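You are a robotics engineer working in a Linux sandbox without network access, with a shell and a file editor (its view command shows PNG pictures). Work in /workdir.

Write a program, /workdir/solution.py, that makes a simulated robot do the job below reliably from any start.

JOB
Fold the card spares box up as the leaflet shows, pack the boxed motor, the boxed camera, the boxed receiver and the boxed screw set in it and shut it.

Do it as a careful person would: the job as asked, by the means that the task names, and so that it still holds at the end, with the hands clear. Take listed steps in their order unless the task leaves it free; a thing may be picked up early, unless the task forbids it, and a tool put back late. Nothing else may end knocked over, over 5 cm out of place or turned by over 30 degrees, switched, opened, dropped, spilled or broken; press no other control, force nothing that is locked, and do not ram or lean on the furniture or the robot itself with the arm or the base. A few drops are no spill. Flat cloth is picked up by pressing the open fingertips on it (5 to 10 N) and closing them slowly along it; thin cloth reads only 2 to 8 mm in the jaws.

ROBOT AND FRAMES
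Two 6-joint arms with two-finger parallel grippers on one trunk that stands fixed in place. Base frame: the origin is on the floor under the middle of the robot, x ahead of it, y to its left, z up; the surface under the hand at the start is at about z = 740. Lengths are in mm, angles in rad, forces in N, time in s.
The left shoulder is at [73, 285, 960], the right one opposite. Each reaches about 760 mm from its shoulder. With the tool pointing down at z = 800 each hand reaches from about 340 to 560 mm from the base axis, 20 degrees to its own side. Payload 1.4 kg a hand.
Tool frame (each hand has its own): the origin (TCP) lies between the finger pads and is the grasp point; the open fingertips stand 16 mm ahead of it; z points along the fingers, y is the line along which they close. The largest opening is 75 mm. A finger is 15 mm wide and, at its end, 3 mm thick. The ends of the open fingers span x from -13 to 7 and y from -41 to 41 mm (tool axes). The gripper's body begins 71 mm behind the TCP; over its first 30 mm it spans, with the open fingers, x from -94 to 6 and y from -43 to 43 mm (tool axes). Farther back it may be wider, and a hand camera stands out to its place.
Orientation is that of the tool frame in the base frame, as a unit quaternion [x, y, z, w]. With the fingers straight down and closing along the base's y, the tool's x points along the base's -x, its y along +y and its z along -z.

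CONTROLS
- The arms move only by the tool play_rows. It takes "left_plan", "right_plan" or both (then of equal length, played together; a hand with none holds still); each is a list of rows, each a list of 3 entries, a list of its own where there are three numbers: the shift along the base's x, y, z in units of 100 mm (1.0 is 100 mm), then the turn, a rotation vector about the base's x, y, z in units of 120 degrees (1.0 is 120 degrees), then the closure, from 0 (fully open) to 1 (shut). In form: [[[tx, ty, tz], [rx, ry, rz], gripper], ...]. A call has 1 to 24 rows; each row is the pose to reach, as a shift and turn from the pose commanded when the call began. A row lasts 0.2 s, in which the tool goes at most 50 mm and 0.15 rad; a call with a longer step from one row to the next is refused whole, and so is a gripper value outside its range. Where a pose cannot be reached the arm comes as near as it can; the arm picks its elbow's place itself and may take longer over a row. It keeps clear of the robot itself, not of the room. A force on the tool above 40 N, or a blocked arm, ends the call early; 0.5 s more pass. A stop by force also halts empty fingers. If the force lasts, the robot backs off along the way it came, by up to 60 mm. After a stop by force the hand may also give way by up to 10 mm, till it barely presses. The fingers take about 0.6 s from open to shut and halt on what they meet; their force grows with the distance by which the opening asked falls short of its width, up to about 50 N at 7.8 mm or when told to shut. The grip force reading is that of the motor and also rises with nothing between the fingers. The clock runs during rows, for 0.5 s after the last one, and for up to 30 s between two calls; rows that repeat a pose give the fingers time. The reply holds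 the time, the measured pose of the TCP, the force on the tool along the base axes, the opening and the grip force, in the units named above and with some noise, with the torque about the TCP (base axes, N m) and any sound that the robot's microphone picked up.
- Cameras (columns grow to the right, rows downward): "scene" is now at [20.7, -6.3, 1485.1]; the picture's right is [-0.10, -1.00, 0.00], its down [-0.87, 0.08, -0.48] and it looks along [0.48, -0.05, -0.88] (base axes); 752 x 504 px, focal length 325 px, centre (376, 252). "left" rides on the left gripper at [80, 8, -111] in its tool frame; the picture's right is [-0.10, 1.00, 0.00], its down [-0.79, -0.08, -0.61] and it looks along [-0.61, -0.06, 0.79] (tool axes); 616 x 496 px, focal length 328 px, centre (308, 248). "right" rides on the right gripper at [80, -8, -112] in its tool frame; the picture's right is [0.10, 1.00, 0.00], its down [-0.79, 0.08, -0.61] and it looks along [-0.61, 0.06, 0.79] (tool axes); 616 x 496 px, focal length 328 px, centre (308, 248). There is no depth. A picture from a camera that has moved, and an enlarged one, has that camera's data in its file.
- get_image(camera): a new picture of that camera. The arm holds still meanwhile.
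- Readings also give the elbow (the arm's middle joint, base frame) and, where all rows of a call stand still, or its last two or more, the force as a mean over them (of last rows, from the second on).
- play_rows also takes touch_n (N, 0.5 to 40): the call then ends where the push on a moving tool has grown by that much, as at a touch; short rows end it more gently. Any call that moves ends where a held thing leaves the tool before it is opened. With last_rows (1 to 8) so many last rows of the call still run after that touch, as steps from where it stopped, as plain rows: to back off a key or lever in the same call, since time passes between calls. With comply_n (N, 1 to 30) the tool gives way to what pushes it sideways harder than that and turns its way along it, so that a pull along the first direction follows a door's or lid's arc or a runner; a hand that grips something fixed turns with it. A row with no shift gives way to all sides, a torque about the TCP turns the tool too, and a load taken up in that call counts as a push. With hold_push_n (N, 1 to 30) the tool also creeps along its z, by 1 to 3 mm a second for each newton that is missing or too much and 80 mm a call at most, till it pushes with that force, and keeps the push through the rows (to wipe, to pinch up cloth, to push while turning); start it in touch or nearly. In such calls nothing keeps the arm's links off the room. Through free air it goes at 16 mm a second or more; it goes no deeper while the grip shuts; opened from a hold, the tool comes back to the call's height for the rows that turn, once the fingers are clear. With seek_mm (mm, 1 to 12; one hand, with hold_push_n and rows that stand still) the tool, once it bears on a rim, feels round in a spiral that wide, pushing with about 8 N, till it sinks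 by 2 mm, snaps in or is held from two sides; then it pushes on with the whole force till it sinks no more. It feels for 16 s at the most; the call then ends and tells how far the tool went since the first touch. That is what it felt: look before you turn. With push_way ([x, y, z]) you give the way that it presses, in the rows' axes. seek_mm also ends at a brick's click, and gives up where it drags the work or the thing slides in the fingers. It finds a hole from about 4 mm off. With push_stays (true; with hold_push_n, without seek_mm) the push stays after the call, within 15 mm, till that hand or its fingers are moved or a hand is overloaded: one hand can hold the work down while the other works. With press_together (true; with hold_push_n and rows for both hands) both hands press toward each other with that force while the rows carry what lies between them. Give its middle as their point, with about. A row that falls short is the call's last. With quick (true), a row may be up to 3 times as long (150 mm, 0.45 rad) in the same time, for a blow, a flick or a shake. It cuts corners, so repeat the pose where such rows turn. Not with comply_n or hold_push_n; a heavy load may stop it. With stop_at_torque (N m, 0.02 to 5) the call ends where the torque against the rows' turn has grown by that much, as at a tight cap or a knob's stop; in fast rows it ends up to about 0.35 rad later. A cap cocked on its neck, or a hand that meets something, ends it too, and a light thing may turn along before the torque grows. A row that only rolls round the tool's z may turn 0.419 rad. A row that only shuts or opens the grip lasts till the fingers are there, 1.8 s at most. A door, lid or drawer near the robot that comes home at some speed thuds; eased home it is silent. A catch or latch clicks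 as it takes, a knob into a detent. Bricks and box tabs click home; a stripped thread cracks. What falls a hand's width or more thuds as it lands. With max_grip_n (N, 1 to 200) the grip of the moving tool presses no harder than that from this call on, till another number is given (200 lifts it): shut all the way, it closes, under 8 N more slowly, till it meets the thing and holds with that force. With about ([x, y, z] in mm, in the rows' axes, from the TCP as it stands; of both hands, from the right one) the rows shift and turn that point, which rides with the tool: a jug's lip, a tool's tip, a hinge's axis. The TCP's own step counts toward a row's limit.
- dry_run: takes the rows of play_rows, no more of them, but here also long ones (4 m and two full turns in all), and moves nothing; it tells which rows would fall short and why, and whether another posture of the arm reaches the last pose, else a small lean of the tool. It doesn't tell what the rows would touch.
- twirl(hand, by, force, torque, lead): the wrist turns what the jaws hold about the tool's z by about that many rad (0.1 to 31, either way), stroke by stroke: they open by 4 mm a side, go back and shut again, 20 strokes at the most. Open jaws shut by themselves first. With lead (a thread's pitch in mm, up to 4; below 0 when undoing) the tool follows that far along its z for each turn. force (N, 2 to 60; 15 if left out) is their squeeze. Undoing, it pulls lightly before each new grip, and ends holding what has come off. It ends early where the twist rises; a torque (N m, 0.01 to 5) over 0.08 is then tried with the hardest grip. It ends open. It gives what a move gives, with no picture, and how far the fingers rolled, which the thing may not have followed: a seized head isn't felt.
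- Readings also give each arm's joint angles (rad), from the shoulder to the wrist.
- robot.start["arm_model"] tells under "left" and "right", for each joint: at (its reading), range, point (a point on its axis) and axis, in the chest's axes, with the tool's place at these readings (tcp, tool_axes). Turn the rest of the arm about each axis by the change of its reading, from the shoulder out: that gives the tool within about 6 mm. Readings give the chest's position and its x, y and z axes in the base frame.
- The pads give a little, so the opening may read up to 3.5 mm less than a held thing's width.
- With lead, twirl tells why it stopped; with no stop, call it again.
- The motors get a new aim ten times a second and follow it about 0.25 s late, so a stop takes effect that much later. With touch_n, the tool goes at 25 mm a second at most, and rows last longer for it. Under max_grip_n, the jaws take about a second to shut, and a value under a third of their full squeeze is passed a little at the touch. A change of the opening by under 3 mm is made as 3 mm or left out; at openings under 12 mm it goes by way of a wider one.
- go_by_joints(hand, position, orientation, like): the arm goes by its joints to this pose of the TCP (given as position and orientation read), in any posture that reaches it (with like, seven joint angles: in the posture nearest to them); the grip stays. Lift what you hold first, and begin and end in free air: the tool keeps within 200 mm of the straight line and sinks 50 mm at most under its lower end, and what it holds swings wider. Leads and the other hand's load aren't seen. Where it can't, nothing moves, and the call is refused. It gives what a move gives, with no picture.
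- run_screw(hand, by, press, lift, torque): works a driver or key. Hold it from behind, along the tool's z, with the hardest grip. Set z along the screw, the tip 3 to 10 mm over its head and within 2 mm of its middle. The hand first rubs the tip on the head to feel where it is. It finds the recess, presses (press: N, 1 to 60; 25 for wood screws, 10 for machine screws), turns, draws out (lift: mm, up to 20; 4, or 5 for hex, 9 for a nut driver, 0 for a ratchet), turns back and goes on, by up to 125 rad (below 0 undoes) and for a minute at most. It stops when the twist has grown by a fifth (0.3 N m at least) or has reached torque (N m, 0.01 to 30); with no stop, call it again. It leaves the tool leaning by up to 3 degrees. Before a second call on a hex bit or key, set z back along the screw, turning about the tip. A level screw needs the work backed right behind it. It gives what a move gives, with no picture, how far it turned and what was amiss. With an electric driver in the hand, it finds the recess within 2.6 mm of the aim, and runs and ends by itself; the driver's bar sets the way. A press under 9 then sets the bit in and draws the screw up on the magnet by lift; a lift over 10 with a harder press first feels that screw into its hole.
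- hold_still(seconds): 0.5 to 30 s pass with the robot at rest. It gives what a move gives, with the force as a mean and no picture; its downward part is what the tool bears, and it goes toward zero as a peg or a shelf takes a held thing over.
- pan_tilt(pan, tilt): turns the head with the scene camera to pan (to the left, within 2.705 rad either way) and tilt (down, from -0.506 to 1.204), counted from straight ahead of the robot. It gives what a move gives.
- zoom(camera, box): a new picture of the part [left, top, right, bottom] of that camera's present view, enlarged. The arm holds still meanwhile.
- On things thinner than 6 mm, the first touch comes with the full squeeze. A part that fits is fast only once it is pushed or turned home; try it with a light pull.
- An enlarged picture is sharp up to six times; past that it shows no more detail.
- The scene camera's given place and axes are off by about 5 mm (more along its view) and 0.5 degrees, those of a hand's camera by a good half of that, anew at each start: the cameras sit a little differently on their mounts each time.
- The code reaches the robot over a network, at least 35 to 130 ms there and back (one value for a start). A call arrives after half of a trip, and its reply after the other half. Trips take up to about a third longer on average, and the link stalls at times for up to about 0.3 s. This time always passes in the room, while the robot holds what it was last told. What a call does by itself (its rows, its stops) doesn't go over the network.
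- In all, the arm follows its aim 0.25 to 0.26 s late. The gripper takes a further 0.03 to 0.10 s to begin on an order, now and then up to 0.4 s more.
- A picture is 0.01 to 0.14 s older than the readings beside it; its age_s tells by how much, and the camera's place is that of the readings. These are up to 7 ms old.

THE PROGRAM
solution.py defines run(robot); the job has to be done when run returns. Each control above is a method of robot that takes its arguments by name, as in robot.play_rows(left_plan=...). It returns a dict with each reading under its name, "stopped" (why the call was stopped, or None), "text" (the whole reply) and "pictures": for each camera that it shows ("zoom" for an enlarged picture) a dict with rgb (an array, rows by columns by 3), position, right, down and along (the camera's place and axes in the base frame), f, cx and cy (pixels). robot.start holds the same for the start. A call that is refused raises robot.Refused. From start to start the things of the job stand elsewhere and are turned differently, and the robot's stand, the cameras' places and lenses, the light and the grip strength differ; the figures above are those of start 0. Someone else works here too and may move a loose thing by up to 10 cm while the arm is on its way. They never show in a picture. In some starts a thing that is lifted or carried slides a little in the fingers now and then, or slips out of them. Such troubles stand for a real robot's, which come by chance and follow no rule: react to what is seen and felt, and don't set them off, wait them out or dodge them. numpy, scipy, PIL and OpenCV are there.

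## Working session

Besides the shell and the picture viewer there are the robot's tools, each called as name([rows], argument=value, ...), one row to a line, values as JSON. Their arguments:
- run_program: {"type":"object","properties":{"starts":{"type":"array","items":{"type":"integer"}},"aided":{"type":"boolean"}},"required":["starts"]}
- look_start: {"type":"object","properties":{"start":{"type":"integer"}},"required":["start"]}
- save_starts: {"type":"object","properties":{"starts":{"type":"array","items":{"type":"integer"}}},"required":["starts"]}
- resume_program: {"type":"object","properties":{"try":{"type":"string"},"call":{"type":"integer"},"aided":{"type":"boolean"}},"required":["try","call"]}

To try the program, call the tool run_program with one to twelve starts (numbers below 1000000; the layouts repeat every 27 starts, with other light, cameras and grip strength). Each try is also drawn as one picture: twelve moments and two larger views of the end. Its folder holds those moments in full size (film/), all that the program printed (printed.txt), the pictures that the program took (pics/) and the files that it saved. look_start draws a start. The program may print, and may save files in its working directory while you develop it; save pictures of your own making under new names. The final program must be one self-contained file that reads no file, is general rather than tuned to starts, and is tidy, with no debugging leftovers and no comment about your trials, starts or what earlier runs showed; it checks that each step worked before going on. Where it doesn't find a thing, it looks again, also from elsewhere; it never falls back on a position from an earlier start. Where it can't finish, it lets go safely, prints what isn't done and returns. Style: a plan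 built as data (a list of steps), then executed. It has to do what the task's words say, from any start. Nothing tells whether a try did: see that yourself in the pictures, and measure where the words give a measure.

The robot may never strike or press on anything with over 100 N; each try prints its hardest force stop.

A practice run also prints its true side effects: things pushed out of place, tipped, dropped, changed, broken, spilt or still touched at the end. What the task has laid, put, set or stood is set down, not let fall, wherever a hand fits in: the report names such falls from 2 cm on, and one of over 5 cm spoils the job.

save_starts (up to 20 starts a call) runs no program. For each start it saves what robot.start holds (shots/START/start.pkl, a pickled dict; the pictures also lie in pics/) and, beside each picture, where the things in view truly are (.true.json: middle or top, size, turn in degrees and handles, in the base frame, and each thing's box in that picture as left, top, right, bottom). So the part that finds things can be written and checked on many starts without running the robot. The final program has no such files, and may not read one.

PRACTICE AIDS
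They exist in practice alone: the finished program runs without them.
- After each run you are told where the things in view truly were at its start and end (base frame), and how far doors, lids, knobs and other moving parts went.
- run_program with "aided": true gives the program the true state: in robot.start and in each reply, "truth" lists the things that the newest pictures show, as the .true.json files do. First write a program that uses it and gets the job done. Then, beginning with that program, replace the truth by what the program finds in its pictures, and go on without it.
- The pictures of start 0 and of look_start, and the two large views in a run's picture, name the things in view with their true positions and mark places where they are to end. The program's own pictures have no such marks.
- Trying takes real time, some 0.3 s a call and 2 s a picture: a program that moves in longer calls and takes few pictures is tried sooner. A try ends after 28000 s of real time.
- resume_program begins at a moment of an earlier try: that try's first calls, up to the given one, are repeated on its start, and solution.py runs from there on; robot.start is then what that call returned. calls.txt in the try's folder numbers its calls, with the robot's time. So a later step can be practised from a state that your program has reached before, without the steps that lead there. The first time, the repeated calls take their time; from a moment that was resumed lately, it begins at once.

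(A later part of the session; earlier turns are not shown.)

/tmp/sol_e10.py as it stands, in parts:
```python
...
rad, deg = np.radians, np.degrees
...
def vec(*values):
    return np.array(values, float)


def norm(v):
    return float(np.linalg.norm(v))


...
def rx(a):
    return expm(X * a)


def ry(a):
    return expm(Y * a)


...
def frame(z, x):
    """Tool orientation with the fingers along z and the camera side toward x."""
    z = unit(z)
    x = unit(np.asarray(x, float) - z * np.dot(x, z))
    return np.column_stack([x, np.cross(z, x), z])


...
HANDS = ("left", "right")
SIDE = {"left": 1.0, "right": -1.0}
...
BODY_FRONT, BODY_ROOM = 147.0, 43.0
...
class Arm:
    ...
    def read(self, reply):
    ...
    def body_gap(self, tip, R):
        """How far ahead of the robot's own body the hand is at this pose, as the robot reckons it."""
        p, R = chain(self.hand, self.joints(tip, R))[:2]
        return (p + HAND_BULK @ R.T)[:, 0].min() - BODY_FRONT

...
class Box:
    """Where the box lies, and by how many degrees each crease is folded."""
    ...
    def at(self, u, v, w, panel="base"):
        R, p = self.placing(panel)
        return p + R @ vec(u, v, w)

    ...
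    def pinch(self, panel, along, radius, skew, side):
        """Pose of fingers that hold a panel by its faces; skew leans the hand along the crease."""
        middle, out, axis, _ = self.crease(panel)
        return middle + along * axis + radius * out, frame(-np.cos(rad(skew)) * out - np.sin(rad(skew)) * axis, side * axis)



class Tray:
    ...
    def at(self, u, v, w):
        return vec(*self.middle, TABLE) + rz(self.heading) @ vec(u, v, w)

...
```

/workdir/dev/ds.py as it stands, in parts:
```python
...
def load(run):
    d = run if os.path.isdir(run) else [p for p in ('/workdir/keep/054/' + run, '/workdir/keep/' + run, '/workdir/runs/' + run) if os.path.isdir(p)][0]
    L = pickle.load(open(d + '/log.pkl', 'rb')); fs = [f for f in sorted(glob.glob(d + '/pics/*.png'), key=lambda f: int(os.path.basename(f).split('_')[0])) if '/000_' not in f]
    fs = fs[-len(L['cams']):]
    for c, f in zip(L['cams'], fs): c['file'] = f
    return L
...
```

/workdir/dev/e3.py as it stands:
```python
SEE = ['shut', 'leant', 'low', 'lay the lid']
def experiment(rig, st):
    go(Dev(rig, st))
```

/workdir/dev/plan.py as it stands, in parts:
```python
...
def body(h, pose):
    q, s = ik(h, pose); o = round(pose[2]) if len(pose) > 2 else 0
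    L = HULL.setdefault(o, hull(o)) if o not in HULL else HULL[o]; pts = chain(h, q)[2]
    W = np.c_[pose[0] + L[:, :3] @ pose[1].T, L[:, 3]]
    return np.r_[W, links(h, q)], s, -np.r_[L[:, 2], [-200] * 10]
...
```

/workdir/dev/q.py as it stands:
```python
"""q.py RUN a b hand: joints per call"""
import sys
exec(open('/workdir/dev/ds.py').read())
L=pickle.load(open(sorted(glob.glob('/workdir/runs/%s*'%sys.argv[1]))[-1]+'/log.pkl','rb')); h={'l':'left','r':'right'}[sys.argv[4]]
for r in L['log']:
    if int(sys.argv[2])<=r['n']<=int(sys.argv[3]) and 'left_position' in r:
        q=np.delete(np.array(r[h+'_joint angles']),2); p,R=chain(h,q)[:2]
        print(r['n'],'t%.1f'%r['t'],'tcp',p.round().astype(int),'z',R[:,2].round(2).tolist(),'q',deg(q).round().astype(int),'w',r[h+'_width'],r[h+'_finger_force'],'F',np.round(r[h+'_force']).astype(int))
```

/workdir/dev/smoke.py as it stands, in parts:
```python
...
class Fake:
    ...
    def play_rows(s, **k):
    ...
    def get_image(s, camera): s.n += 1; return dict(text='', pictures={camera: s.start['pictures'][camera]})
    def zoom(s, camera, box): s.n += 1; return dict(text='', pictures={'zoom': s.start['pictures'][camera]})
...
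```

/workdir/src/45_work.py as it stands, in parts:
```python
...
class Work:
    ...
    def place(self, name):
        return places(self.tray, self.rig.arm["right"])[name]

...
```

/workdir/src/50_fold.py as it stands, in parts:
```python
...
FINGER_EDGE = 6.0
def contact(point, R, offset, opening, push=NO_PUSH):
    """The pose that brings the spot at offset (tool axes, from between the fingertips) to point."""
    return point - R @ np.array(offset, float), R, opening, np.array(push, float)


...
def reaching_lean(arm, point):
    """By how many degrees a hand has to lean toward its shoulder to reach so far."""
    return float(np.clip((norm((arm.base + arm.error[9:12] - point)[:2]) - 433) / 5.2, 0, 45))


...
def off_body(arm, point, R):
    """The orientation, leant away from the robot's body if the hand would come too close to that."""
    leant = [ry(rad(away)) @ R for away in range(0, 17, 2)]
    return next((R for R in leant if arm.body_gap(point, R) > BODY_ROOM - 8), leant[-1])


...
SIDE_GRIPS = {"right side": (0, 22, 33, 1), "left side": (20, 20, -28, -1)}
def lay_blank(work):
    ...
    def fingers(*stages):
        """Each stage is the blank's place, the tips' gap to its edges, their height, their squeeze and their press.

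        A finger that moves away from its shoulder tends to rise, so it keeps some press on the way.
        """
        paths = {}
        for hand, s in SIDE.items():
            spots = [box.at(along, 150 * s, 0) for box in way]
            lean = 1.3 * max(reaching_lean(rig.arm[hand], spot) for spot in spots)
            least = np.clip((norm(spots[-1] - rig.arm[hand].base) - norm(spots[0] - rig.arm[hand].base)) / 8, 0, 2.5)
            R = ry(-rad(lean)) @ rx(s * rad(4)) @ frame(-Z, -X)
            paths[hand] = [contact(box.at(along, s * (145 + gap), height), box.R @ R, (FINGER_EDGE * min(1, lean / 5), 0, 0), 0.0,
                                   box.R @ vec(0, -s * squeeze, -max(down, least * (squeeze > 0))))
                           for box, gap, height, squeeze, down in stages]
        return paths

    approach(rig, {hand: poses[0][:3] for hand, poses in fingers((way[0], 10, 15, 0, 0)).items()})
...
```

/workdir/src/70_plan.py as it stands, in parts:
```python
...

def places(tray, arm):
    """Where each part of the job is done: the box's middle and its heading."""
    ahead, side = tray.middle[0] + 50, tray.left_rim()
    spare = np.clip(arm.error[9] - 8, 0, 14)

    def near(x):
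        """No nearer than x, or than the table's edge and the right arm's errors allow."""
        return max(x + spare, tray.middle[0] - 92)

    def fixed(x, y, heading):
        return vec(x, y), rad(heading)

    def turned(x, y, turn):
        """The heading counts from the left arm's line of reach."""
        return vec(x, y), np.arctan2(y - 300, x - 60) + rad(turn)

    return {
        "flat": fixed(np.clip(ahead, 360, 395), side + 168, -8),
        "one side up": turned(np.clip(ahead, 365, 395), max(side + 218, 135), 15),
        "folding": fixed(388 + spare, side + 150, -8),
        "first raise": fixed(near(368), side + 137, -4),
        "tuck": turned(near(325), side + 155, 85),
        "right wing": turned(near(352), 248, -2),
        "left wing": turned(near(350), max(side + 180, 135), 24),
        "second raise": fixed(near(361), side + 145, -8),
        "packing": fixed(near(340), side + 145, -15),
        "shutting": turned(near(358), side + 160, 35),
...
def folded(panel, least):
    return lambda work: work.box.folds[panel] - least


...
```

```bash
cd /workdir && export OMP_NUM_THREADS=1 OPENBLAS_NUM_THREADS=1 && python3 - <<'E'
def sub(p, old, new):
    s = open(p).read(); assert s.count(old) == 1, (p, old, s.count(old)); open(p, 'w').write(s.replace(old, new))
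sub('src/70_plan.py', 'def places(tray, arm):', 'def places(tray, left, right):')
sub('src/70_plan.py', '    spare = np.clip(arm.error[9] - 8, 0, 14)\n', '    spare = np.clip(right.error[9] - 8, 0, max(14, left.error[9] + 25))\n')
sub('src/70_plan.py', '''    return {
        "flat"''', '''    def roomy(middle, heading):
        """Farther out if the left hand needs that to get at the right side past the robot's body."""
        grasp = Box(middle, heading).folded("right side", 40).pinch("right side", *SIDE_GRIPS["right side"])
        return middle + (max(0, BODY_ROOM + 14 - left.body_gap(*grasp)), 0), heading

    return {
        "flat"''')
sub('src/70_plan.py', '"one side up": turned(np.clip(ahead, 365, 395), max(side + 218, 135), 15),', '"one side up": roomy(*turned(np.clip(ahead, 365, 395), max(side + 218, 135), 15)),')
sub('src/45_work.py', 'places(self.tray, self.rig.arm["right"])[name]', 'places(self.tray, *self.rig.arm.values())[name]')
s = open('src/50_fold.py').read()
a = s.index('        paths = {}\n        for hand, s in SIDE.items():\n            spots'); b = s.index('        return paths\n', a)
s = s[:a] + '''        paths = {hand: [] for hand in HANDS}
        for hand, s in SIDE.items():
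            arm, spots = rig.arm[hand], [box.at(along, 150 * s, 0) for box in way]
            lean = 1.3 * max(reaching_lean(arm, spot) for spot in spots)
            least = np.clip((norm(spots[-1] - arm.base) - norm(spots[0] - arm.base)) / 8, 0, 2.5)
            for box, gap, height, squeeze, down in stages:
                point = box.at(along, s * (145 + gap), height)
                R = off_body(arm, point, box.R @ ry(-rad(lean)) @ rx(s * rad(4)) @ frame(-Z, -X))
                push = box.R @ vec(0, -s * squeeze, -max(down, least * (squeeze > 0)))
                paths[hand].append(contact(point, R, (FINGER_EDGE * min(1, lean / 5), 0, 0), 0.0, push))
''' + s[b:]
open('src/50_fold.py', 'w').write(s)
E
GAP=40 ERR=117 LAY="9 20 10 12" dev/go dev/e3.py 2>&1 | grep "^gap\|done\|limit\|leaf\|Error"; echo; GAP=40 python3 dev/smoke.py 9 37 39 110 119 52 2>&1 | grep "^gap\|done\|limit\|leaf\|Error"; sed -n '/^def firm_ear/,/^def /p' src/55_lid.py; ALL=1 dev/oo 079_start130 "firm the left" | head -14 | cut -c1-200; python3 dev/q.py 079_start130 217 222 l
```

```text
gap right park 20:26 9:26 12:26 10:26 (4) [ 173. -102.  922.]
gap right pack 9:35 20:38 10:40 (3) [ 182. -266.  829.]
gap right shut_lid 12:28 9:29 20:30 10:34 (4) [175. 126. 930.]
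gap left lay_blank 20:33 (1) [180. 160. 873.]
gap right lay_blank 10:35 20:38 (2) [182.  92. 926.]
gap left fold_side:right side:folding 10:40 (1) [187. 180. 803.]
gap right fold_ear:right front ear 10:39 (1) [186.  41. 879.]
limit left j2 raise_lid:first raise 10:0 (1) [584. 295. 790.]
limit left j2 raise_lid:second raise 10:0 (1) [584. 253. 788.]
smoke done 381 calls 3992 rows

gap right fold_ear:right front ear 110:30 39:32 37:35 119:36 9:39 (5) [177. -57. 837.]
gap right park 37:21 110:27 39:32 9:32 119:32 (5) [ 168. -127.  918.]
gap right pack 37:38 9:38 (2) [ 185. -183.  831.]
gap right shut_lid 39:24 110:27 37:27 9:30 119:34 (5) [171. 128. 930.]
gap left fold_side:right side:folding 37:32 110:35 (2) [179.  82. 924.]
gap left fold_ear:left front ear 37:37 110:38 (2) [184. 281. 892.]
gap left set_back 37:29 110:32 (2) [176.  87. 848.]
gap left raise_front 37:25 110:34 (2) [172. 303. 828.]
gap left roll_front 37:34 110:38 (2) [181. 174. 919.]
gap right raise_lid:second raise 37:34 39:37 119:38 (3) [181.  61. 781.]
limit left j3 fold_side:right side:folding 110:1 (1) [350. -11. 868.]
gap right fold_flap:right wing 119:38 (1) [ 185. -120.  893.]
limit left j3 shut_lid 119:-2 (1) [416.  70. 849.]
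smoke done 382 calls 3969 rows
def firm_ear(work, hand):
    """Hook a back ear forward and squeeze it against its side, so that it stays clear of the back wall."""
    rig, box, s = work.rig, work.box, SIDE[hand]
    spot = box.at(-35, -50 * s, CARD)
    holder = standing(rig.arm[OTHER[hand]], spot, box.R @ (-s * Y), 25)
    press_down(rig, {OTHER[hand]: contact(spot, holder, (0, 0, 0), 0.0)}, 17)
    lean = max(5.0, 1.25 * reaching_lean(rig.arm[hand], box.at(110, 96 * s, 0)))
    R = box.R @ ry(-rad(lean)) @ frame(-Z, -X)

    def jaws(u, opening):
        return box.at(u + 6 + 31 * np.tan(rad(lean)), 96.5 * s, 14), R, opening

    approach(rig, {hand: jaws(104, 58.0)})
    rig.move({hand: [jaws(42, 58.0)]}, 50, rest=1)
    rig.move({hand: [jaws(42, 13.0)]}, rest=5)
    work.see("ear")
    rig.move({hand: [jaws(42, 58.0), jaws(42, 58.0), jaws(85, 58.0)]}, 60)
    let_up(rig, HANDS, 60)
    work.box = box.folded(hand + " back ear", 88)


def handle(work, box, push=0.0):
M firm the left back ear 0
 . 209 ear L [51 97 10] l-7,-0 o12.9 F[ 4 0 -2] R [-39 -51 1] l0,-25 o0.0 F[-1 -2 21]
213 LOOK 391,144,-9 m0.88 err -1,-1,-0.1 F=89 top=81 in=98 B=1 lid=1 tk=-1 L=90 lfe=90 lbe=94 lw=0 R=90 rfe=90 rbe=87 rw=0
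M firm the right back ear 0
 # 221 stopped in row 3 (left hand): the force on the tool passed its limit at 40 N (the readings are from after the stop); the commanded pose is now the measured one
FAILED firm the right back ear stopped in row 3 (left hand): the force on the tool passed its limit at 40 N (the readings are from after the stop); the commanded pose is now the measured one
227 LOOK 391,144,-9 m0.87 err -1,-1,-0.1 
M raise the back wall and lid 0
234 HELD 368,129,-4 m0.92 err -1,-1,0.1 p17/17 
 . 238 under L [188 113 10] l-13,45 o0.0 F[ 5 3 -2] R [-77 -41 -7] l-17,-43 o8.6 F[-1 -1 8]
 . 239 32 L [186 113 10] l-14,45 o0.0 F[ 6 3 -3] R [-67 -40 -7] l-1,-41 o8.6 F[-3 -3 5]
 . 240 upright L [ 67 119 55] l-15,46 o0.0 F[ 6 3 -1] R [-73 -41 -7] l2,-41 o8.6 F[-2 -4 7]
248 LOOK 367,134,-3 m0.84 err -1,-1,0.1 B=42 
M fold the tuck in 0
217 t557.1 tcp [365 204 757] z [-0.08, -0.43, -0.9] q [  6  40 110  33  64 -10] w 0.0 42.6 F [ 0  1 23]
218 t558.0 tcp [365 204 757] z [-0.08, -0.43, -0.9] q [  6  40 110  33  64 -10] w 0.0 41.8 F [ 0  1 24]
219 t561.8 tcp [365 204 757] z [-0.08, -0.43, -0.9] q [  6  40 110  33  64 -10] w 0.0 42.6 F [ 0  1 23]
220 t563.8 tcp [365 204 758] z [-0.08, -0.43, -0.9] q [  6  40 109  33  64 -10] w 0.0 42.0 F [-1  1 25]
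221 t564.9 tcp [365 200 761] z [-0.08, -0.45, -0.89] q [  6  40 109  34  63 -10] w 0.0 0.0 F [0 0 0]
222 t567.8 tcp [367 217 841] z [-0.08, -0.44, -0.89] q [  3  29 104  50  64 -13] w 0.0 0.1 F [-1  0 -2]
```

```bash
cd /workdir && python3 dev/q.py 079_start130 219 222 r; python3 dev/q.py 079_start130 206 209 l; python3 - <<'E'
import pickle
L=pickle.load(open('/workdir/runs/079_start130/log.pkl','rb'))
for r in L['log']:
    if r['n']==221: print({k:v for k,v in r.items() if k not in('truth','pictures') and 'joint' not in k and 'orient' not in k and 'elbow' not in k and 'chest' not in k and k!='text'}); print(r.get('text','')[:400])
E
grep -n "" runs/073_start108/calls.txt | sed -n 196,215p | cut -d: -f2 | paste -sd' '; sed -n '/^def fold_ear/,/^def rolled/p' src/50_fold.py
```

```text
219 t561.8 tcp [492  36 884] z [0.44, -0.0, -0.9] q [ 40  56  44  59 107  46] w 58.1 0.0 F [-4 -5 -1]
220 t563.8 tcp [497  41 777] z [0.44, -0.01, -0.9] q [ 40  63  56  41 107  46] w 58.1 0.1 F [0 0 1]
221 t564.9 tcp [493  44 778] z [0.46, -0.01, -0.89] q [ 41  62  58  39 108  47] w 58.1 0.1 F [-4 -4  1]
222 t567.8 tcp [494  44 780] z [0.46, -0.01, -0.89] q [ 41  62  58  40 108  47] w 58.1 0.0 F [-4 -2  2]
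206 t532.4 tcp [518 224 877] z [0.12, -0.04, -0.99] q [ 9 51 54 68 89  2] w 58.1 0.1 F [-6  1 -1]
207 t534.4 tcp [518 224 770] z [0.12, -0.04, -0.99] q [ 9 58 67 49 89  2] w 58.1 0.1 F [0 0 2]
208 t536.6 tcp [454 232 764] z [0.1, -0.03, -0.99] q [ 9 45 92 37 89  2] w 58.1 0.6 F [ 4  0 -1]
209 t538.8 tcp [454 231 764] z [0.1, -0.04, -0.99] q [ 9 45 92 37 89  2] w 12.9 0.2 F [ 4  0 -2]
{'stopped': 'stopped in row 3 (left hand): the force on the tool passed its limit at 40 N (the readings are from after the stop); the commanded pose is now the measured one', 't': 564.9, 'left_position': [364.7, 201.0, 761.0], 'left_force': [0.3, 0.3, 0.1], 'left_torque': [-0.02, 0.06, 0.01], 'left_width': 0.0, 'left_finger_force': 0.0, 'right_position': [493.0, 44.1, 778.2], 'right_force': [-4.1, -4.1, 1.1], 'right_torque': [-0.04, 0.03, -0.06], 'right_width': 58.1, 'right_finger_force': 0.1, 'head pan, tilt': [0.106, 1.075], 'stops so far': '1, the hardest at 40 N', 'stopped in row 3 (left hand)': 'the force on the tool passed its limit at 40 N (the readings are from after the stop); the commanded pose is now the measured one', 'n': 221, 'name': 'play_rows'}

196 488.3 s play_rows 197 489.3 s play_rows 198 491.2 s play_rows 199 493.5 s play_rows 200 495.3 s play_rows 201 497.8 s play_rows 202 501.8 s play_rows 203 505.0 s play_rows 204 506.3 s play_rows 205 508.7 s play_rows 206 509.6 s play_rows 207 514.4 s play_rows 208 514.4 s zoom 209 515.7 s play_rows 210 518.7 s play_rows 211 520.6 s play_rows 212 523.6 s play_rows 213 524.3 s play_rows 214 527.3 s play_rows 215 529.2 s play_rows
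def fold_ear(work, hand, end):
    rig, box, s = work.rig, work.box, SIDE[hand]
    panel = "%s %s ear" % (hand, end)
    spot = box.at(106, -50 * s, CARD) if end == "back" else box.at(25, -40 * s, CARD)
    holder = standing(rig.arm[OTHER[hand]], spot, box.R @ (-s * Y), 24)
    press_down(rig, {OTHER[hand]: contact(spot, holder, (0, 0, 0), 0.0)}, 10 if end == "back" else 14)
    facing = 1.0 if panel == "left front ear" else -1.0

    def pose(angle, force, gap=0.0):
        middle, out, axis, normal = box.folded(panel, angle).crease(panel)
        camera = facing * box.folded(panel, min(angle + 30 * (facing > 0), 100)).crease(panel)[1]
        side = box.R @ vec(np.interp(angle, (10, 70), (0.85, 0.15)) if end == "front" else 0.15, s, 0)
        if facing > 0:
            side = -box.folded(panel, min(angle, 120)).crease(panel)[3] * vec(1, 1, 0)
        R = off_body(rig.arm[hand], middle + 46 * out, standing(rig.arm[hand], middle + 40 * out, side, 25, camera))
        height = np.interp(angle, (0, 50, 100), (9, 14, 28))
        lead = R @ leading_spot(R, normal, 42 - height) @ normal
        tip = middle + np.interp(angle, (60, 110), (43, 39)) * out - (CARD / 2 + gap + lead) * normal
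        return tip + axis * (TABLE + height - tip[2]) / axis[2], R, 0.0, force * normal

    start = min(box.folds[panel] - 3, 60)
    approach(rig, {hand: pose(start, 0, 10)[:3]})
    rig.move({hand: [pose(a, 0.8 + a / 150) for a in np.linspace(start, 50, 5)]}, 40)
    rig.move({hand: [pose(a, 0.8 + a / 150) for a in np.linspace(50, 145, 9)]}, 60, rest=3)
    work.see(panel)
    rig.move({hand: [pose(a, f, gap) for a, f, gap in ((120, 1.5, 0), (95, 0.5, 0), (70, 0, 6))]}, 80)
    let_up(rig, HANDS, 60)
    work.box = work.box.folded(panel, 80)


def rolled(box, front, top, inner):
```

```bash
cd /workdir && sed -n 215,228p runs/073_start108/calls.txt | paste -sd' '; cat > /tmp/f.py <<'E'
import pickle,glob,numpy as np,collections
W=collections.defaultdict(list)
for d in sorted(glob.glob('/workdir/runs/079*/log.pkl')):
    L=pickle.load(open(d,'rb')); marks=sorted((s['n'],k) for k,s in L['states'].items()); M={}
    for r in L['log']:
        if 'left_force' not in r: continue
        tag=[k for n,k in marks if n<r['n']]; tag=tag[-1].rstrip(' 012') if tag else 'survey'
        for h in ('left','right'):
            f=np.linalg.norm(r[h+'_force']); M[tag,h]=max(M.get((tag,h),0),f)
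    for k,v in M.items(): W[k].append(v)
for k,v in W.items():
    if max(v)>21: print(k,'median %.0f max %.0f'%(np.median(v),max(v)))
E
python3 /tmp/f.py
```

```text
215 529.2 s play_rows 216 530.4 s play_rows 217 533.3 s play_rows 218 536.1 s play_rows 219 539.0 s play_rows 220 539.8 s go_by_joints 221 540.6 s go_by_joints 222 540.6 s zoom 223 541.9 s play_rows 224 545.7 s play_rows 225 547.6 s play_rows 226 549.2 s play_rows 227 550.9 s play_rows 228 553.5 s play_rows
('fold the left side up', 'right') median 28 max 30
('fold the left front ear in', 'right') median 20 max 21
('fold the right front ear in', 'left') median 20 max 22
('raise the front wall', 'right') median 24 max 26
('roll the inner wall over', 'left') median 19 max 23
('roll the inner wall over', 'right') median 24 max 26
('firm the left back ear', 'right') median 23 max 25
('press the front wall home', 'left') median 27 max 28
('press the front wall home', 'right') median 24 max 26
('firm the right back ear', 'left') median 24 max 27
```

```bash
cd /workdir && sed -i 's/contact(spot, holder, (0, 0, 0), 0.0)}, 17)/contact(spot, holder, (0, 0, 0), 0.0)}, 12)/' src/55_lid.py && grep -n "0.0)}, 12)" src/55_lid.py; cat > solution.py <<'E'
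import numpy as np
def run(robot):
    def show(s): print(s.get('stopped'), [(s[h + '_position'], s[h + '_force'], np.degrees(s[h + '_joint angles']).round().tolist()) for h in ('left', 'right')])
    show(robot.start)
    robot.zoom(camera='scene', box=[270, 150, 480, 320])
    robot.get_image(camera='left')
    robot.get_image(camera='right')
    for k in range(4):
        show(robot.play_rows(left_plan=[[[-0.05 * n, 0, 0], [0, 0, 0], 1 - 58 / 75] for n in (1, 2)]))
E
```

```text
14:    press_down(rig, {OTHER[hand]: contact(spot, holder, (0, 0, 0), 0.0)}, 12)
```

resume_program(try="073_start108", call=215)

```text
start 108: the program ran to its end; ended at 533 s after 7 calls; force stops 0; side effects: spares box is still touched; spares box back is still touched; picture: runs/080_start108/film.png
truly, at the start (base frame, mm): card spares box middle [415.0, 50.0, 741.0], turned -67.0 degrees; boxed motor middle [338.0, -191.0, 759.0], turned -84.0 degrees; card spares box inside top [416.0, 50.0, 743.0], turned -67.0 degrees; boxed camera middle [354.0, -279.0, 758.0], turned -76.0 degrees; boxed receiver middle [429.0, -176.0, 754.0], turned -83.0 degrees; boxed screw set middle [445.0, -265.0, 755.0], turned -76.0 degrees; card spares box inner wall middle [277.0, -10.0, 741.0], turned to 0.0 degrees (shut 90.0, open 0.0); card spares box wall top middle [300.0, 0.0, 741.0], turned to -0.0 degrees (shut 90.0, open 0.0); card spares box front wall middle [324.0, 10.0, 741.0], turned to -0.0 degrees (shut 90.0, open 0.0); card spares box left front ear middle [274.0, 119.0, 741.0], turned to -0.0 degrees (shut 90.0, open 0.0); card spares box right front ear middle [368.0, -100.0, 741.0], turned to -0.0 degrees (shut 90.0, open 0.0); card spares box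 left side middle [368.0, 159.0, 741.0], turned to 0.0 degrees (shut 90.0, open 0.0); card spares box right side middle [462.0, -60.0, 741.0], turned to 0.0 degrees (shut 90.0, open 0.0); order tray middle [392.0, -228.0, 745.0], turned -80.0 degrees; card spares box back wall middle [506.0, 89.0, 741.0], turned to -0.0 degrees (shut 90.0, open 0.0); card spares box left back ear middle [459.0, 198.0, 741.0], turned to 0.0 degrees (shut 90.0, open 0.0)
truly, at the end (base frame, mm): card spares box middle [395.0, 31.0, 741.0], turned -97.0 degrees; boxed motor middle [338.0, -191.0, 759.0], turned -84.0 degrees; card spares box inside top [397.0, 31.0, 743.0], turned -97.0 degrees; boxed camera middle [354.0, -279.0, 758.0], turned -76.0 degrees; boxed receiver middle [429.0, -176.0, 754.0], turned -83.0 degrees; boxed screw set middle [445.0, -265.0, 755.0], turned -76.0 degrees; card spares box left back ear middle [477.0, 93.0, 764.0], turned to 87.4 degrees (shut 90.0, open 0.0); card spares box right front ear middle [315.0, -28.0, 764.0], turned to 89.6 degrees (shut 90.0, open 0.0); card spares box right side middle [384.0, -64.0, 764.0], turned to 90.0 degrees (shut 90.0, open 0.0); card spares box inner wall middle [326.0, 39.0, 766.0], turned to 102.0 degrees (shut 90.0, open 0.0); card spares box front wall middle [319.0, 40.0, 764.0], turned to 89.5 degrees (shut 90.0, open 0.0); card spares box wall top middle [322.0, 40.0, 787.0], turned to 76.9 degrees (shut 90.0, open 0.0); card spares box left side middle [407.0, 127.0, 764.0], turned to 89.9 degrees (shut 90.0, open 0.0); card spares box back wall middle [494.0, 20.0, 742.0], turned to 0.1 degrees (shut 90.0, open 0.0); card spares box left lid wing middle [603.0, 117.0, 742.0], turned to 0.0 degrees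 (shut 90.0, open 0.0); card spares box right back ear middle [460.0, -48.0, 764.0], turned to 89.0 degrees (shut 90.0, open 0.0)
truly, parts that move: card spares box inner wall turns from 90 (shut) to 0 (open) degrees: 0 at the start, 0 to 107.6 on the way, 102 at the end; card spares box wall top turns from 90 (shut) to 0 (open) degrees: -0 at the start, -0 to 98.4 on the way, 76.9 at the end; card spares box front wall turns from 90 (shut) to 0 (open) degrees: -0 at the start, -0 to 95 on the way, 89.5 at the end; card spares box left front ear turns from 90 (shut) to 0 (open) degrees: -0 at the start, -19.2 to 137.5 on the way, 89.6 at the end; card spares box right front ear turns from 90 (shut) to 0 (open) degrees: -0 at the start, -26.1 to 157.5 on the way, 89.6 at the end; card spares box left side turns from 90 (shut) to 0 (open) degrees: 0 at the start, 0 to 144.5 on the way, 89.9 at the end; card spares box right side turns from 90 (shut) to 0 (open) degrees: 0 at the start, 0 to 147 on the way, 90 at the end; card spares box back wall turns from 90 (shut) to 0 (open) degrees: -0 at the start, -0 to 18.9 on the way, 0.1 at the end
None [([521.2, 107.9, 775.6], [0.3, 0.9, 0.9], [22.0, 58.0, 0.0, 65.0, 43.0, 92.0, 16.0]), ([345.9, -15.0, 759.0], [0.9, -0.9, 22.8], [38.0, 38.0, 0.0, 110.0, 12.0, 72.0, -4.0])]
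None [([509.6, 110.6, 762.1], [4.6, -0.2, 2.4], [22.0, 57.0, 0.0, 69.0, 40.0, 92.0, 16.0]), ([346.0, -15.0, 759.0], [1.2, -0.7, 23.1], [38.0, 38.0, 0.0, 110.0, 12.0, 72.0, -4.0])]
None [([508.5, 110.0, 762.3], [5.9, -0.7, 2.8], [22.0, 55.0, 0.0, 73.0, 37.0, 93.0, 16.0]), ([346.0, -15.0, 759.0], [0.9, -1.8, 23.3], [38.0, 38.0, 0.0, 110.0, 12.0, 72.0, -4.0])]
None [([505.5, 109.4, 762.8], [5.8, -0.2, 2.4], [23.0, 53.0, 0.0, 77.0, 33.0, 93.0, 17.0]), ([345.9, -15.0, 759.0], [0.8, 0.0, 22.6], [38.0, 38.0, 0.0, 110.0, 12.0, 72.0, -4.0])]
None [([498.6, 108.7, 763.3], [6.5, -0.4, 3.3], [23.0, 52.0, 0.0, 80.0, 31.0, 93.0, 18.0]), ([345.9, -15.0, 759.0], [0.6, -0.9, 23.3], [38.0, 38.0, 0.0, 110.0, 12.0, 72.0, -4.0])]
```

```bash
cd /workdir && export OMP_NUM_THREADS=1 OPENBLAS_NUM_THREADS=1 && sed -i 's/    approach(rig, {hand: jaws(104, 58.0)})/    approach(rig, {hand: lifted(jaws(104, 58.0), 6)})/' src/55_lid.py && grep -n "jaws(104" src/55_lid.py && LAY="9 10" dev/go dev/e3.py 2>&1 | tail -1; cp -r src keep/src_081
```

```text
21:    approach(rig, {hand: lifted(jaws(104, 58.0), 6)})
smoke done 381 calls 3999 rows
```

run_program(starts=[117,144,128,129,131,133,145,147,135,139,155,146], aided=true)

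```text
start 117: the program ran to its end; ended at 1274 s after 486 calls; force stops 0; side effects: none; picture: runs/081_start117/film.png
truly, at the start (base frame, mm): card spares box middle [368.0, 89.0, 741.0], turned -88.0 degrees; boxed motor middle [225.0, -135.0, 759.0], turned -100.0 degrees; card spares box inside top [369.0, 89.0, 743.0], turned -88.0 degrees; boxed camera middle [215.0, -224.0, 758.0], turned -93.0 degrees; boxed receiver middle [316.0, -147.0, 754.0], turned -100.0 degrees; boxed screw set middle [306.0, -236.0, 755.0], turned -92.0 degrees; card spares box front wall middle [269.0, 85.0, 741.0], turned to -0.0 degrees (shut 90.0, open 0.0); card spares box wall top middle [243.0, 84.0, 741.0], turned to -0.0 degrees (shut 90.0, open 0.0); card spares box inner wall middle [217.0, 83.0, 741.0], turned to 0.0 degrees (shut 90.0, open 0.0); card spares box right front ear middle [271.0, -34.0, 741.0], turned to -0.0 degrees (shut 90.0, open 0.0); card spares box right side middle [373.0, -30.0, 741.0], turned to 0.0 degrees (shut 90.0, open 0.0); order tray middle [265.0, -185.0, 745.0], turned -96.0 degrees; card spares box left front ear middle [261.0, 204.0, 741.0], turned to -0.0 degrees (shut 90.0, open 0.0); card spares box left side middle [363.0, 208.0, 741.0], turned to 0.0 degrees (shut 90.0, open 0.0); card spares box back wall middle [467.0, 93.0, 741.0], turned to -0.0 degrees (shut 90.0, open 0.0); card spares box right back ear middle [471.0, -26.0, 741.0], turned to 0.0 degrees (shut 90.0, open 0.0)
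truly, at the end (base frame, mm): card spares box middle [382.0, 79.0, 741.0], turned -87.0 degrees; card spares box inside top [384.0, 79.0, 743.0], turned -87.0 degrees; boxed receiver middle [418.0, 120.0, 753.0], turned -87.0 degrees; boxed screw set middle [420.0, 45.0, 754.0], turned -87.0 degrees; order tray middle [265.0, -185.0, 745.0], turned -96.0 degrees; card spares box left side middle [377.0, 175.0, 764.0], turned to 89.6 degrees (shut 90.0, open 0.0); card spares box left lid wing middle [382.0, 172.0, 766.0], turned to 87.6 degrees (shut 90.0, open 0.0); landing pad middle [507.0, -363.0, 764.0], its own corners [[516.0, -369.0, 741.0], [433.0, -275.0, 750.0], [496.0, -312.0, 830.0], [611.0, -477.0, 741.0]], 19% lying open; card spares box wall top middle [309.0, 75.0, 787.0], turned to 86.5 degrees (shut 90.0, open 0.0); card spares box left back ear middle [452.0, 154.0, 764.0], turned to 89.4 degrees (shut 90.0, open 0.0); card spares box lid middle [389.0, 79.0, 784.0], turned to 94.9 degrees (shut 90.0, open 0.0); card spares box inner wall middle [312.0, 75.0, 765.0], turned to 94.0 degrees (shut 90.0, open 0.0); card spares box front wall middle [306.0, 75.0, 764.0], turned to 89.4 degrees (shut 90.0, open 0.0); card spares box lid flap middle [317.0, 76.0, 763.0], turned to 83.0 degrees (shut 90.0, open 0.0); blue club t-shirt middle [542.0, 526.0, 779.0], its own corners (two of the hem, then the upper outer ends) [[547.0, 607.0, 746.0], [565.0, 531.0, 745.0], [444.0, 510.0, 745.0], [615.0, 587.0, 747.0]], the middle of its top edge [489.0, 434.0, 746.0], 17% lying open; shirt tub middle [532.0, 535.0, 782.0], turned 180.0 degrees
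truly, parts that move: card spares box front wall turns from 90 (shut) to 0 (open) degrees: -0 at the start, -0 to 92.8 on the way, 89.4 at the end; card spares box wall top turns from 90 (shut) to 0 (open) degrees: -0 at the start, -0 to 97.5 on the way, 86.5 at the end; card spares box inner wall turns from 90 (shut) to 0 (open) degrees: 0 at the start, 0 to 109.4 on the way, 94 at the end; card spares box right front ear turns from 90 (shut) to 0 (open) degrees: -0 at the start, -26 to 158 on the way, 89.6 at the end; card spares box right side turns from 90 (shut) to 0 (open) degrees: 0 at the start, 0 to 147 on the way, 89.5 at the end; card spares box left front ear turns from 90 (shut) to 0 (open) degrees: -0 at the start, -19.1 to 138.6 on the way, 89.6 at the end; card spares box left side turns from 90 (shut) to 0 (open) degrees: 0 at the start, 0 to 144.5 on the way, 89.6 at the end; card spares box back wall turns from 90 (shut) to 0 (open) degrees: -0 at the start, -0.2 to 90.7 on the way, 87.3 at the end

start 144: the program ran to its end; ended at 1225 s after 476 calls; force stops 0; side effects: none; picture: runs/081_start144/film.png
truly, at the start (base frame, mm): card spares box middle [368.0, 89.0, 741.0], turned -88.0 degrees; boxed motor middle [225.0, -135.0, 759.0], turned -100.0 degrees; card spares box inside top [369.0, 89.0, 743.0], turned -88.0 degrees; boxed camera middle [215.0, -224.0, 758.0], turned -93.0 degrees; boxed receiver middle [316.0, -147.0, 754.0], turned -100.0 degrees; boxed screw set middle [306.0, -236.0, 755.0], turned -92.0 degrees; card spares box right front ear middle [271.0, -34.0, 741.0], turned to -0.0 degrees (shut 90.0, open 0.0); card spares box front wall middle [269.0, 85.0, 741.0], turned to -0.0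 degrees (shut 90.0, open 0.0); card spares box wall top middle [243.0, 84.0, 741.0], turned to -0.0 degrees (shut 90.0, open 0.0); card spares box inner wall middle [217.0, 83.0, 741.0], turned to 0.0 degrees (shut 90.0, open 0.0); card spares box right side middle [373.0, -30.0, 741.0], turned to 0.0 degrees (shut 90.0, open 0.0); order tray middle [265.0, -185.0, 745.0], turned -96.0 degrees; card spares box left front ear middle [261.0, 204.0, 741.0], turned to -0.0 degrees (shut 90.0, open 0.0); card spares box right back ear middle [471.0, -26.0, 741.0], turned to 0.0 degrees (shut 90.0, open 0.0); card spares box back wall middle [467.0, 93.0, 741.0], turned to -0.0 degrees (shut 90.0, open 0.0); card spares box left side middle [363.0, 208.0, 741.0], turned to 0.0 degrees (shut 90.0, open 0.0)
truly, at the end (base frame, mm): card spares box middle [384.0, 76.0, 741.0], turned -87.0 degrees; card spares box inside top [385.0, 76.0, 743.0], turned -87.0 degrees; boxed receiver middle [418.0, 120.0, 753.0], turned -88.0 degrees; boxed screw set middle [423.0, 43.0, 754.0], turned -87.0 degrees; card spares box left lid wing middle [384.0, 169.0, 769.0], turned to 87.7 degrees (shut 90.0, open 0.0); card spares box left side middle [379.0, 173.0, 764.0], turned to 90.1 degrees (shut 90.0, open 0.0); order tray middle [265.0, -185.0, 745.0], turned -96.0 degrees; card spares box left front ear middle [307.0, 141.0, 764.0], turned to 89.6 degrees (shut 90.0, open 0.0); landing pad middle [507.0, -363.0, 764.0], its own corners [[516.0, -369.0, 741.0], [433.0, -275.0, 750.0], [496.0, -312.0, 830.0], [611.0, -477.0, 741.0]], 19% lying open; card spares box left back ear middle [454.0, 151.0, 764.0], turned to 89.4 degrees (shut 90.0, open 0.0); card spares box wall top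 middle [310.0, 73.0, 786.0], turned to 95.0 degrees (shut 90.0, open 0.0); card spares box lid middle [391.0, 77.0, 786.0], turned to 93.3 degrees (shut 90.0, open 0.0); card spares box lid flap middle [318.0, 73.0, 767.0], turned to 84.8 degrees (shut 90.0, open 0.0); card spares box front wall middle [307.0, 73.0, 764.0], turned to 89.4 degrees (shut 90.0, open 0.0); card spares box inner wall middle [314.0, 73.0, 764.0], turned to 85.5 degrees (shut 90.0, open 0.0); blue club t-shirt middle [542.0, 526.0, 779.0], its own corners (two of the hem, then the upper outer ends) [[547.0, 607.0, 746.0], [565.0, 531.0, 745.0], [444.0, 510.0, 745.0], [615.0, 587.0, 747.0]], the middle of its top edge [489.0, 434.0, 746.0], 17% lying open
truly, parts that move: card spares box right front ear turns from 90 (shut) to 0 (open) degrees: -0 at the start, -27.8 to 153.3 on the way, 89.6 at the end; card spares box front wall turns from 90 (shut) to 0 (open) degrees: -0 at the start, -0 to 94.7 on the way, 89.4 at the end; card spares box wall top turns from 90 (shut) to 0 (open) degrees: -0 at the start, -0 to 97.8 on the way, 95 at the end; card spares box inner wall turns from 90 (shut) to 0 (open) degrees: 0 at the start, 0 to 109.5 on the way, 85.5 at the end; card spares box right side turns from 90 (shut) to 0 (open) degrees: 0 at the start, 0 to 147.7 on the way, 89.8 at the end; card spares box left front ear turns from 90 (shut) to 0 (open) degrees: -0 at the start, -21.7 to 141.5 on the way, 89.6 at the end; card spares box right back ear turns from 90 (shut) to 0 (open) degrees: 0 at the start, -27.8 to 171.6 on the way, 89.3 at the end; card spares box back wall turns from 90 (shut) to 0 (open) degrees: -0 at the start, -0 to 90.6 on the way, 87.1 at the end

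start 128: the program ran to its end; ended at 1383 s after 543 calls; force stops 0; side effects: none; picture: runs/081_start128/film.png
truly, at the start (base frame, mm): card spares box middle [363.0, 84.0, 741.0], turned -64.0 degrees; boxed motor middle [214.0, -157.0, 759.0], turned -88.0 degrees; card spares box inside top [365.0, 85.0, 743.0], turned -64.0 degrees; boxed camera middle [224.0, -247.0, 758.0], turned -80.0 degrees; boxed receiver middle [306.0, -149.0, 754.0], turned -87.0 degrees; boxed screw set middle [316.0, -238.0, 755.0], turned -80.0 degrees; order tray middle [265.0, -198.0, 745.0], turned -84.0 degrees; card spares box wall top middle [250.0, 30.0, 741.0], turned to -0.0 degrees (shut 90.0, open 0.0); card spares box front wall middle [274.0, 41.0, 741.0], turned to -0.0 degrees (shut 90.0, open 0.0); card spares box inner wall middle [227.0, 19.0, 741.0], turned to 0.0 degrees (shut 90.0, open 0.0); card spares box right front ear middle [323.0, -67.0, 741.0], turned to -0.0 degrees (shut 90.0, open 0.0); card spares box left front ear middle [220.0, 147.0, 741.0], turned to -0.0 degrees (shut 90.0, open 0.0); card spares box right side middle [415.0, -23.0, 741.0], turned to 0.0 degrees (shut 90.0, open 0.0); card spares box left side middle [311.0, 192.0, 741.0], turned to 0.0 degrees (shut 90.0, open 0.0); landing pad middle [507.0, -363.0, 764.0], its own corners [[516.0, -369.0, 741.0], [433.0, -275.0, 750.0], [496.0, -312.0, 830.0], [611.0, -477.0, 741.0]], 19% lying open; card spares box back wall middle [453.0, 127.0, 741.0], turned to -0.0 degrees (shut 90.0, open 0.0)
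truly, at the end (base frame, mm): card spares box middle [370.0, 69.0, 741.0], turned -90.0 degrees; card spares box inside top [372.0, 69.0, 743.0], turned -90.0 degrees; boxed receiver middle [409.0, 108.0, 753.0], turned -90.0 degrees; boxed screw set middle [407.0, 32.0, 754.0], turned -90.0 degrees; order tray middle [266.0, -201.0, 745.0], turned -85.0 degrees; card spares box left side middle [370.0, 166.0, 764.0], turned to 89.8 degrees (shut 90.0, open 0.0); card spares box left lid wing middle [375.0, 162.0, 767.0], turned to 87.8 degrees (shut 90.0, open 0.0); landing pad middle [507.0, -363.0, 764.0], its own corners [[516.0, -369.0, 741.0], [433.0, -275.0, 750.0], [496.0, -312.0, 830.0], [611.0, -477.0, 741.0]], 19% lying open; card spares box left front ear middle [297.0, 137.0, 764.0], turned to 89.6 degrees (shut 90.0, open 0.0); card spares box left back ear middle [444.0, 140.0, 764.0], turned to 89.4 degrees (shut 90.0, open 0.0); card spares box wall top middle [297.0, 69.0, 786.0], turned to 94.9 degrees (shut 90.0, open 0.0); card spares box lid middle [377.0, 69.0, 784.0], turned to 94.9 degrees (shut 90.0, open 0.0); card spares box front wall middle [293.0, 69.0, 764.0], turned to 89.4 degrees (shut 90.0, open 0.0); card spares box inner wall middle [300.0, 69.0, 764.0], turned to 85.6 degrees (shut 90.0, open 0.0); card spares box lid flap middle [304.0, 69.0, 763.0], turned to 83.0 degrees (shut 90.0, open 0.0); blue club t-shirt middle [542.0, 526.0, 779.0], its own corners (two of the hem, then the upper outer ends) [[547.0, 607.0, 746.0], [565.0, 531.0, 745.0], [444.0, 510.0, 745.0], [615.0, 587.0, 747.0]], the middle of its top edge [489.0, 434.0, 746.0], 17% lying open
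truly, parts that move: card spares box wall top turns from 90 (shut) to 0 (open) degrees: -0 at the start, -0 to 97.5 on the way, 94.9 at the end; card spares box front wall turns from 90 (shut) to 0 (open) degrees: -0 at the start, -0 to 94.9 on the way, 89.4 at the end; card spares box inner wall turns from 90 (shut) to 0 (open) degrees: 0 at the start, 0 to 109.4 on the way, 85.6 at the end; card spares box right front ear turns from 90 (shut) to 0 (open) degrees: -0 at the start, -26.1 to 159.2 on the way, 89.6 at the end; card spares box left front ear turns from 90 (shut) to 0 (open) degrees: -0 at the start, -20.3 to 143.7 on the way, 89.6 at the end; card spares box right side turns from 90 (shut) to 0 (open) degrees: 0 at the start, 0 to 147.1 on the way, 89.8 at the end; card spares box left side turns from 90 (shut) to 0 (open) degrees: 0 at the start, 0 to 145 on the way, 89.8 at the end; card spares box back wall turns from 90 (shut) to 0 (open) degrees: -0 at the start, -0 to 90.7 on the way, 87.3 at the end
fold the left side up: the left hand did not get hold of the left side
pack the boxed motor: a pose was out of reach
pack the boxed motor: a pose was out of reach

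start 129: the program ran to its end; ended at 1168 s after 452 calls; force stops 0; side effects: none; picture: runs/081_start129/film.png
truly, at the start (base frame, mm): card spares box middle [414.0, 203.0, 741.0], turned -99.0 degrees; boxed motor middle [284.0, -38.0, 759.0], turned -101.0 degrees; card spares box inside top [416.0, 202.0, 743.0], turned -99.0 degrees; boxed camera middle [273.0, -127.0, 758.0], turned -93.0 degrees; boxed receiver middle [375.0, -51.0, 754.0], turned -101.0 degrees; boxed screw set middle [364.0, -141.0, 755.0], turned -93.0 degrees; order tray middle [324.0, -89.0, 745.0], turned -97.0 degrees; card spares box front wall middle [316.0, 218.0, 741.0], turned to -0.0 degrees (shut 90.0, open 0.0); card spares box wall top middle [290.0, 223.0, 741.0], turned to -0.0 degrees (shut 90.0, open 0.0); card spares box inner wall middle [265.0, 227.0, 741.0], turned to 0.0 degrees (shut 90.0, open 0.0); card spares box right front ear middle [294.0, 101.0, 741.0], turned to -0.0 degrees (shut 90.0, open 0.0); card spares box right side middle [395.0, 85.0, 741.0], turned to 0.0 degrees (shut 90.0, open 0.0); card spares box left front ear middle [333.0, 336.0, 741.0], turned to -0.0 degrees (shut 90.0, open 0.0); card spares box left side middle [433.0, 320.0, 741.0], turned to 0.0 degrees (shut 90.0, open 0.0); card spares box back wall middle [512.0, 187.0, 741.0], turned to -0.0 degrees (shut 90.0, open 0.0); card spares box right back ear middle [492.0, 69.0, 741.0], turned to 0.0 degrees (shut 90.0, open 0.0)
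truly, at the end (base frame, mm): card spares box middle [359.0, 182.0, 741.0], turned -73.0 degrees; card spares box inside top [361.0, 183.0, 743.0], turned -73.0 degrees; boxed receiver middle [386.0, 231.0, 753.0], turned -74.0 degrees; card spares box left lid wing middle [337.0, 272.0, 767.0], turned to 87.6 degrees (shut 90.0, open 0.0); card spares box left side middle [331.0, 275.0, 764.0], turned to 89.8 degrees (shut 90.0, open 0.0); card spares box left front ear middle [269.0, 226.0, 764.0], turned to 89.6 degrees (shut 90.0, open 0.0); card spares box left back ear middle [409.0, 271.0, 764.0], turned to 89.4 degrees (shut 90.0, open 0.0); card spares box lid middle [366.0, 184.0, 784.0], turned to 94.7 degrees (shut 90.0, open 0.0); card spares box wall top middle [289.0, 161.0, 786.0], turned to 94.1 degrees (shut 90.0, open 0.0); card spares box lid flap middle [296.0, 163.0, 763.0], turned to 83.3 degrees (shut 90.0, open 0.0); card spares box inner wall middle [292.0, 162.0, 764.0], turned to 86.4 degrees (shut 90.0, open 0.0); card spares box front wall middle [285.0, 160.0, 764.0], turned to 89.4 degrees (shut 90.0, open 0.0); card spares box back wall middle [433.0, 205.0, 764.0], turned to 87.3 degrees (shut 90.0, open 0.0); card spares box right front ear middle [308.0, 96.0, 764.0], turned to 89.6 degrees (shut 90.0, open 0.0); card spares box right back ear middle [450.0, 135.0, 764.0], turned to 89.4 degrees (shut 90.0, open 0.0); card spares box right lid wing middle [390.0, 95.0, 767.0], turned to 87.7 degrees (shut 90.0, open 0.0)
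truly, parts that move: card spares box front wall turns from 90 (shut) to 0 (open) degrees: -0 at the start, -0 to 97.2 on the way, 89.4 at the end; card spares box wall top turns from 90 (shut) to 0 (open) degrees: -0 at the start, -0 to 97.8 on the way, 94.1 at the end; card spares box inner wall turns from 90 (shut) to 0 (open) degrees: 0 at the start, 0 to 108.7 on the way, 86.4 at the end; card spares box right front ear turns from 90 (shut) to 0 (open) degrees: -0 at the start, -24.5 to 157.4 on the way, 89.6 at the end; card spares box right side turns from 90 (shut) to 0 (open) degrees: 0 at the start, -0.1 to 146.5 on the way, 89.7 at the end; card spares box left front ear turns from 90 (shut) to 0 (open) degrees: -0 at the start, -25.2 to 144.9 on the way, 89.6 at the end; card spares box left side turns from 90 (shut) to 0 (open) degrees: 0 at the start, -0.1 to 146.7 on the way, 89.8 at the end; card spares box back wall turns from 90 (shut) to 0 (open) degrees: -0 at the start, -0.1 to 90.7 on the way, 87.3 at the end

start 131: the program ran to its end; ended at 1166 s after 459 calls; force stops 0; side effects: none; picture: runs/081_start131/film.png
truly, at the start (base frame, mm): card spares box middle [451.0, 51.0, 741.0], turned -94.0 degrees; boxed motor middle [341.0, -156.0, 759.0], turned -106.0 degrees; card spares box inside top [453.0, 51.0, 743.0], turned -94.0 degrees; boxed camera middle [322.0, -244.0, 758.0], turned -99.0 degrees; boxed receiver middle [431.0, -178.0, 754.0], turned -106.0 degrees; boxed screw set middle [411.0, -266.0, 755.0], turned -99.0 degrees; card spares box wall top middle [326.0, 61.0, 741.0], turned to -0.0 degrees (shut 90.0, open 0.0); card spares box inner wall middle [301.0, 62.0, 741.0], turned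 to 0.0 degrees (shut 90.0, open 0.0); card spares box front wall middle [352.0, 59.0, 741.0], turned to -0.0 degrees (shut 90.0, open 0.0); card spares box left front ear middle [359.0, 177.0, 741.0], turned to -0.0 degrees (shut 90.0, open 0.0); card spares box right front ear middle [341.0, -60.0, 741.0], turned to -0.0 degrees (shut 90.0, open 0.0); card spares box left side middle [460.0, 170.0, 741.0], turned to 0.0 degrees (shut 90.0, open 0.0); order tray middle [376.0, -211.0, 745.0], turned -103.0 degrees; card spares box right side middle [442.0, -68.0, 741.0], turned to 0.0 degrees (shut 90.0, open 0.0); card spares box back wall middle [550.0, 43.0, 741.0], turned to -0.0 degrees (shut 90.0, open 0.0); card spares box left back ear middle [559.0, 162.0, 741.0], turned to 0.0 degrees (shut 90.0, open 0.0)
truly, at the end (base frame, mm): card spares box middle [369.0, 68.0, 741.0], turned -91.0 degrees; boxed motor middle [347.0, 104.0, 758.0], turned -91.0 degrees; card spares box inside top [371.0, 68.0, 743.0], turned -91.0 degrees; boxed receiver middle [408.0, 104.0, 753.0], turned -92.0 degrees; boxed screw set middle [407.0, 29.0, 754.0], turned -92.0 degrees; order tray middle [376.0, -211.0, 745.0], turned -103.0 degrees; card spares box left side middle [371.0, 165.0, 764.0], turned to 89.8 degrees (shut 90.0, open 0.0); card spares box left lid wing middle [376.0, 160.0, 766.0], turned to 88.2 degrees (shut 90.0, open 0.0); card spares box left front ear middle [297.0, 137.0, 764.0], turned to 89.6 degrees (shut 90.0, open 0.0); card spares box left back ear middle [444.0, 138.0, 764.0], turned to 89.4 degrees (shut 90.0, open 0.0); card spares box wall top middle [296.0, 69.0, 786.0], turned to 95.0 degrees (shut 90.0, open 0.0); card spares box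 lid middle [376.0, 68.0, 783.0], turned to 95.3 degrees (shut 90.0, open 0.0); card spares box front wall middle [292.0, 70.0, 764.0], turned to 89.5 degrees (shut 90.0, open 0.0); card spares box inner wall middle [299.0, 69.0, 764.0], turned to 85.5 degrees (shut 90.0, open 0.0); card spares box lid flap middle [304.0, 69.0, 762.0], turned to 82.6 degrees (shut 90.0, open 0.0); landing pad middle [607.0, -363.0, 764.0], its own corners [[616.0, -369.0, 741.0], [533.0, -275.0, 750.0], [596.0, -312.0, 830.0], [711.0, -477.0, 741.0]], 19% lying open
truly, parts that move: card spares box wall top turns from 90 (shut) to 0 (open) degrees: -0 at the start, -0 to 97.8 on the way, 95 at the end; card spares box inner wall turns from 90 (shut) to 0 (open) degrees: 0 at the start, 0 to 109.1 on the way, 85.5 at the end; card spares box front wall turns from 90 (shut) to 0 (open) degrees: -0 at the start, -0 to 96.5 on the way, 89.5 at the end; card spares box left front ear turns from 90 (shut) to 0 (open) degrees: -0 at the start, -19.8 to 138.6 on the way, 89.6 at the end; card spares box right front ear turns from 90 (shut) to 0 (open) degrees: -0 at the start, -26.3 to 158.7 on the way, 89.6 at the end; card spares box left side turns from 90 (shut) to 0 (open) degrees: 0 at the start, 0 to 144.8 on the way, 89.8 at the end; card spares box right side turns from 90 (shut) to 0 (open) degrees: 0 at the start, 0 to 147.1 on the way, 89.8 at the end; card spares box back wall turns from 90 (shut) to 0 (open) degrees: -0 at the start, -0 to 90.7 on the way, 87.3 at the end

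start 133: the program ran to its end; ended at 1222 s after 467 calls; force stops 0; side effects: none; picture: runs/081_start133/film.png
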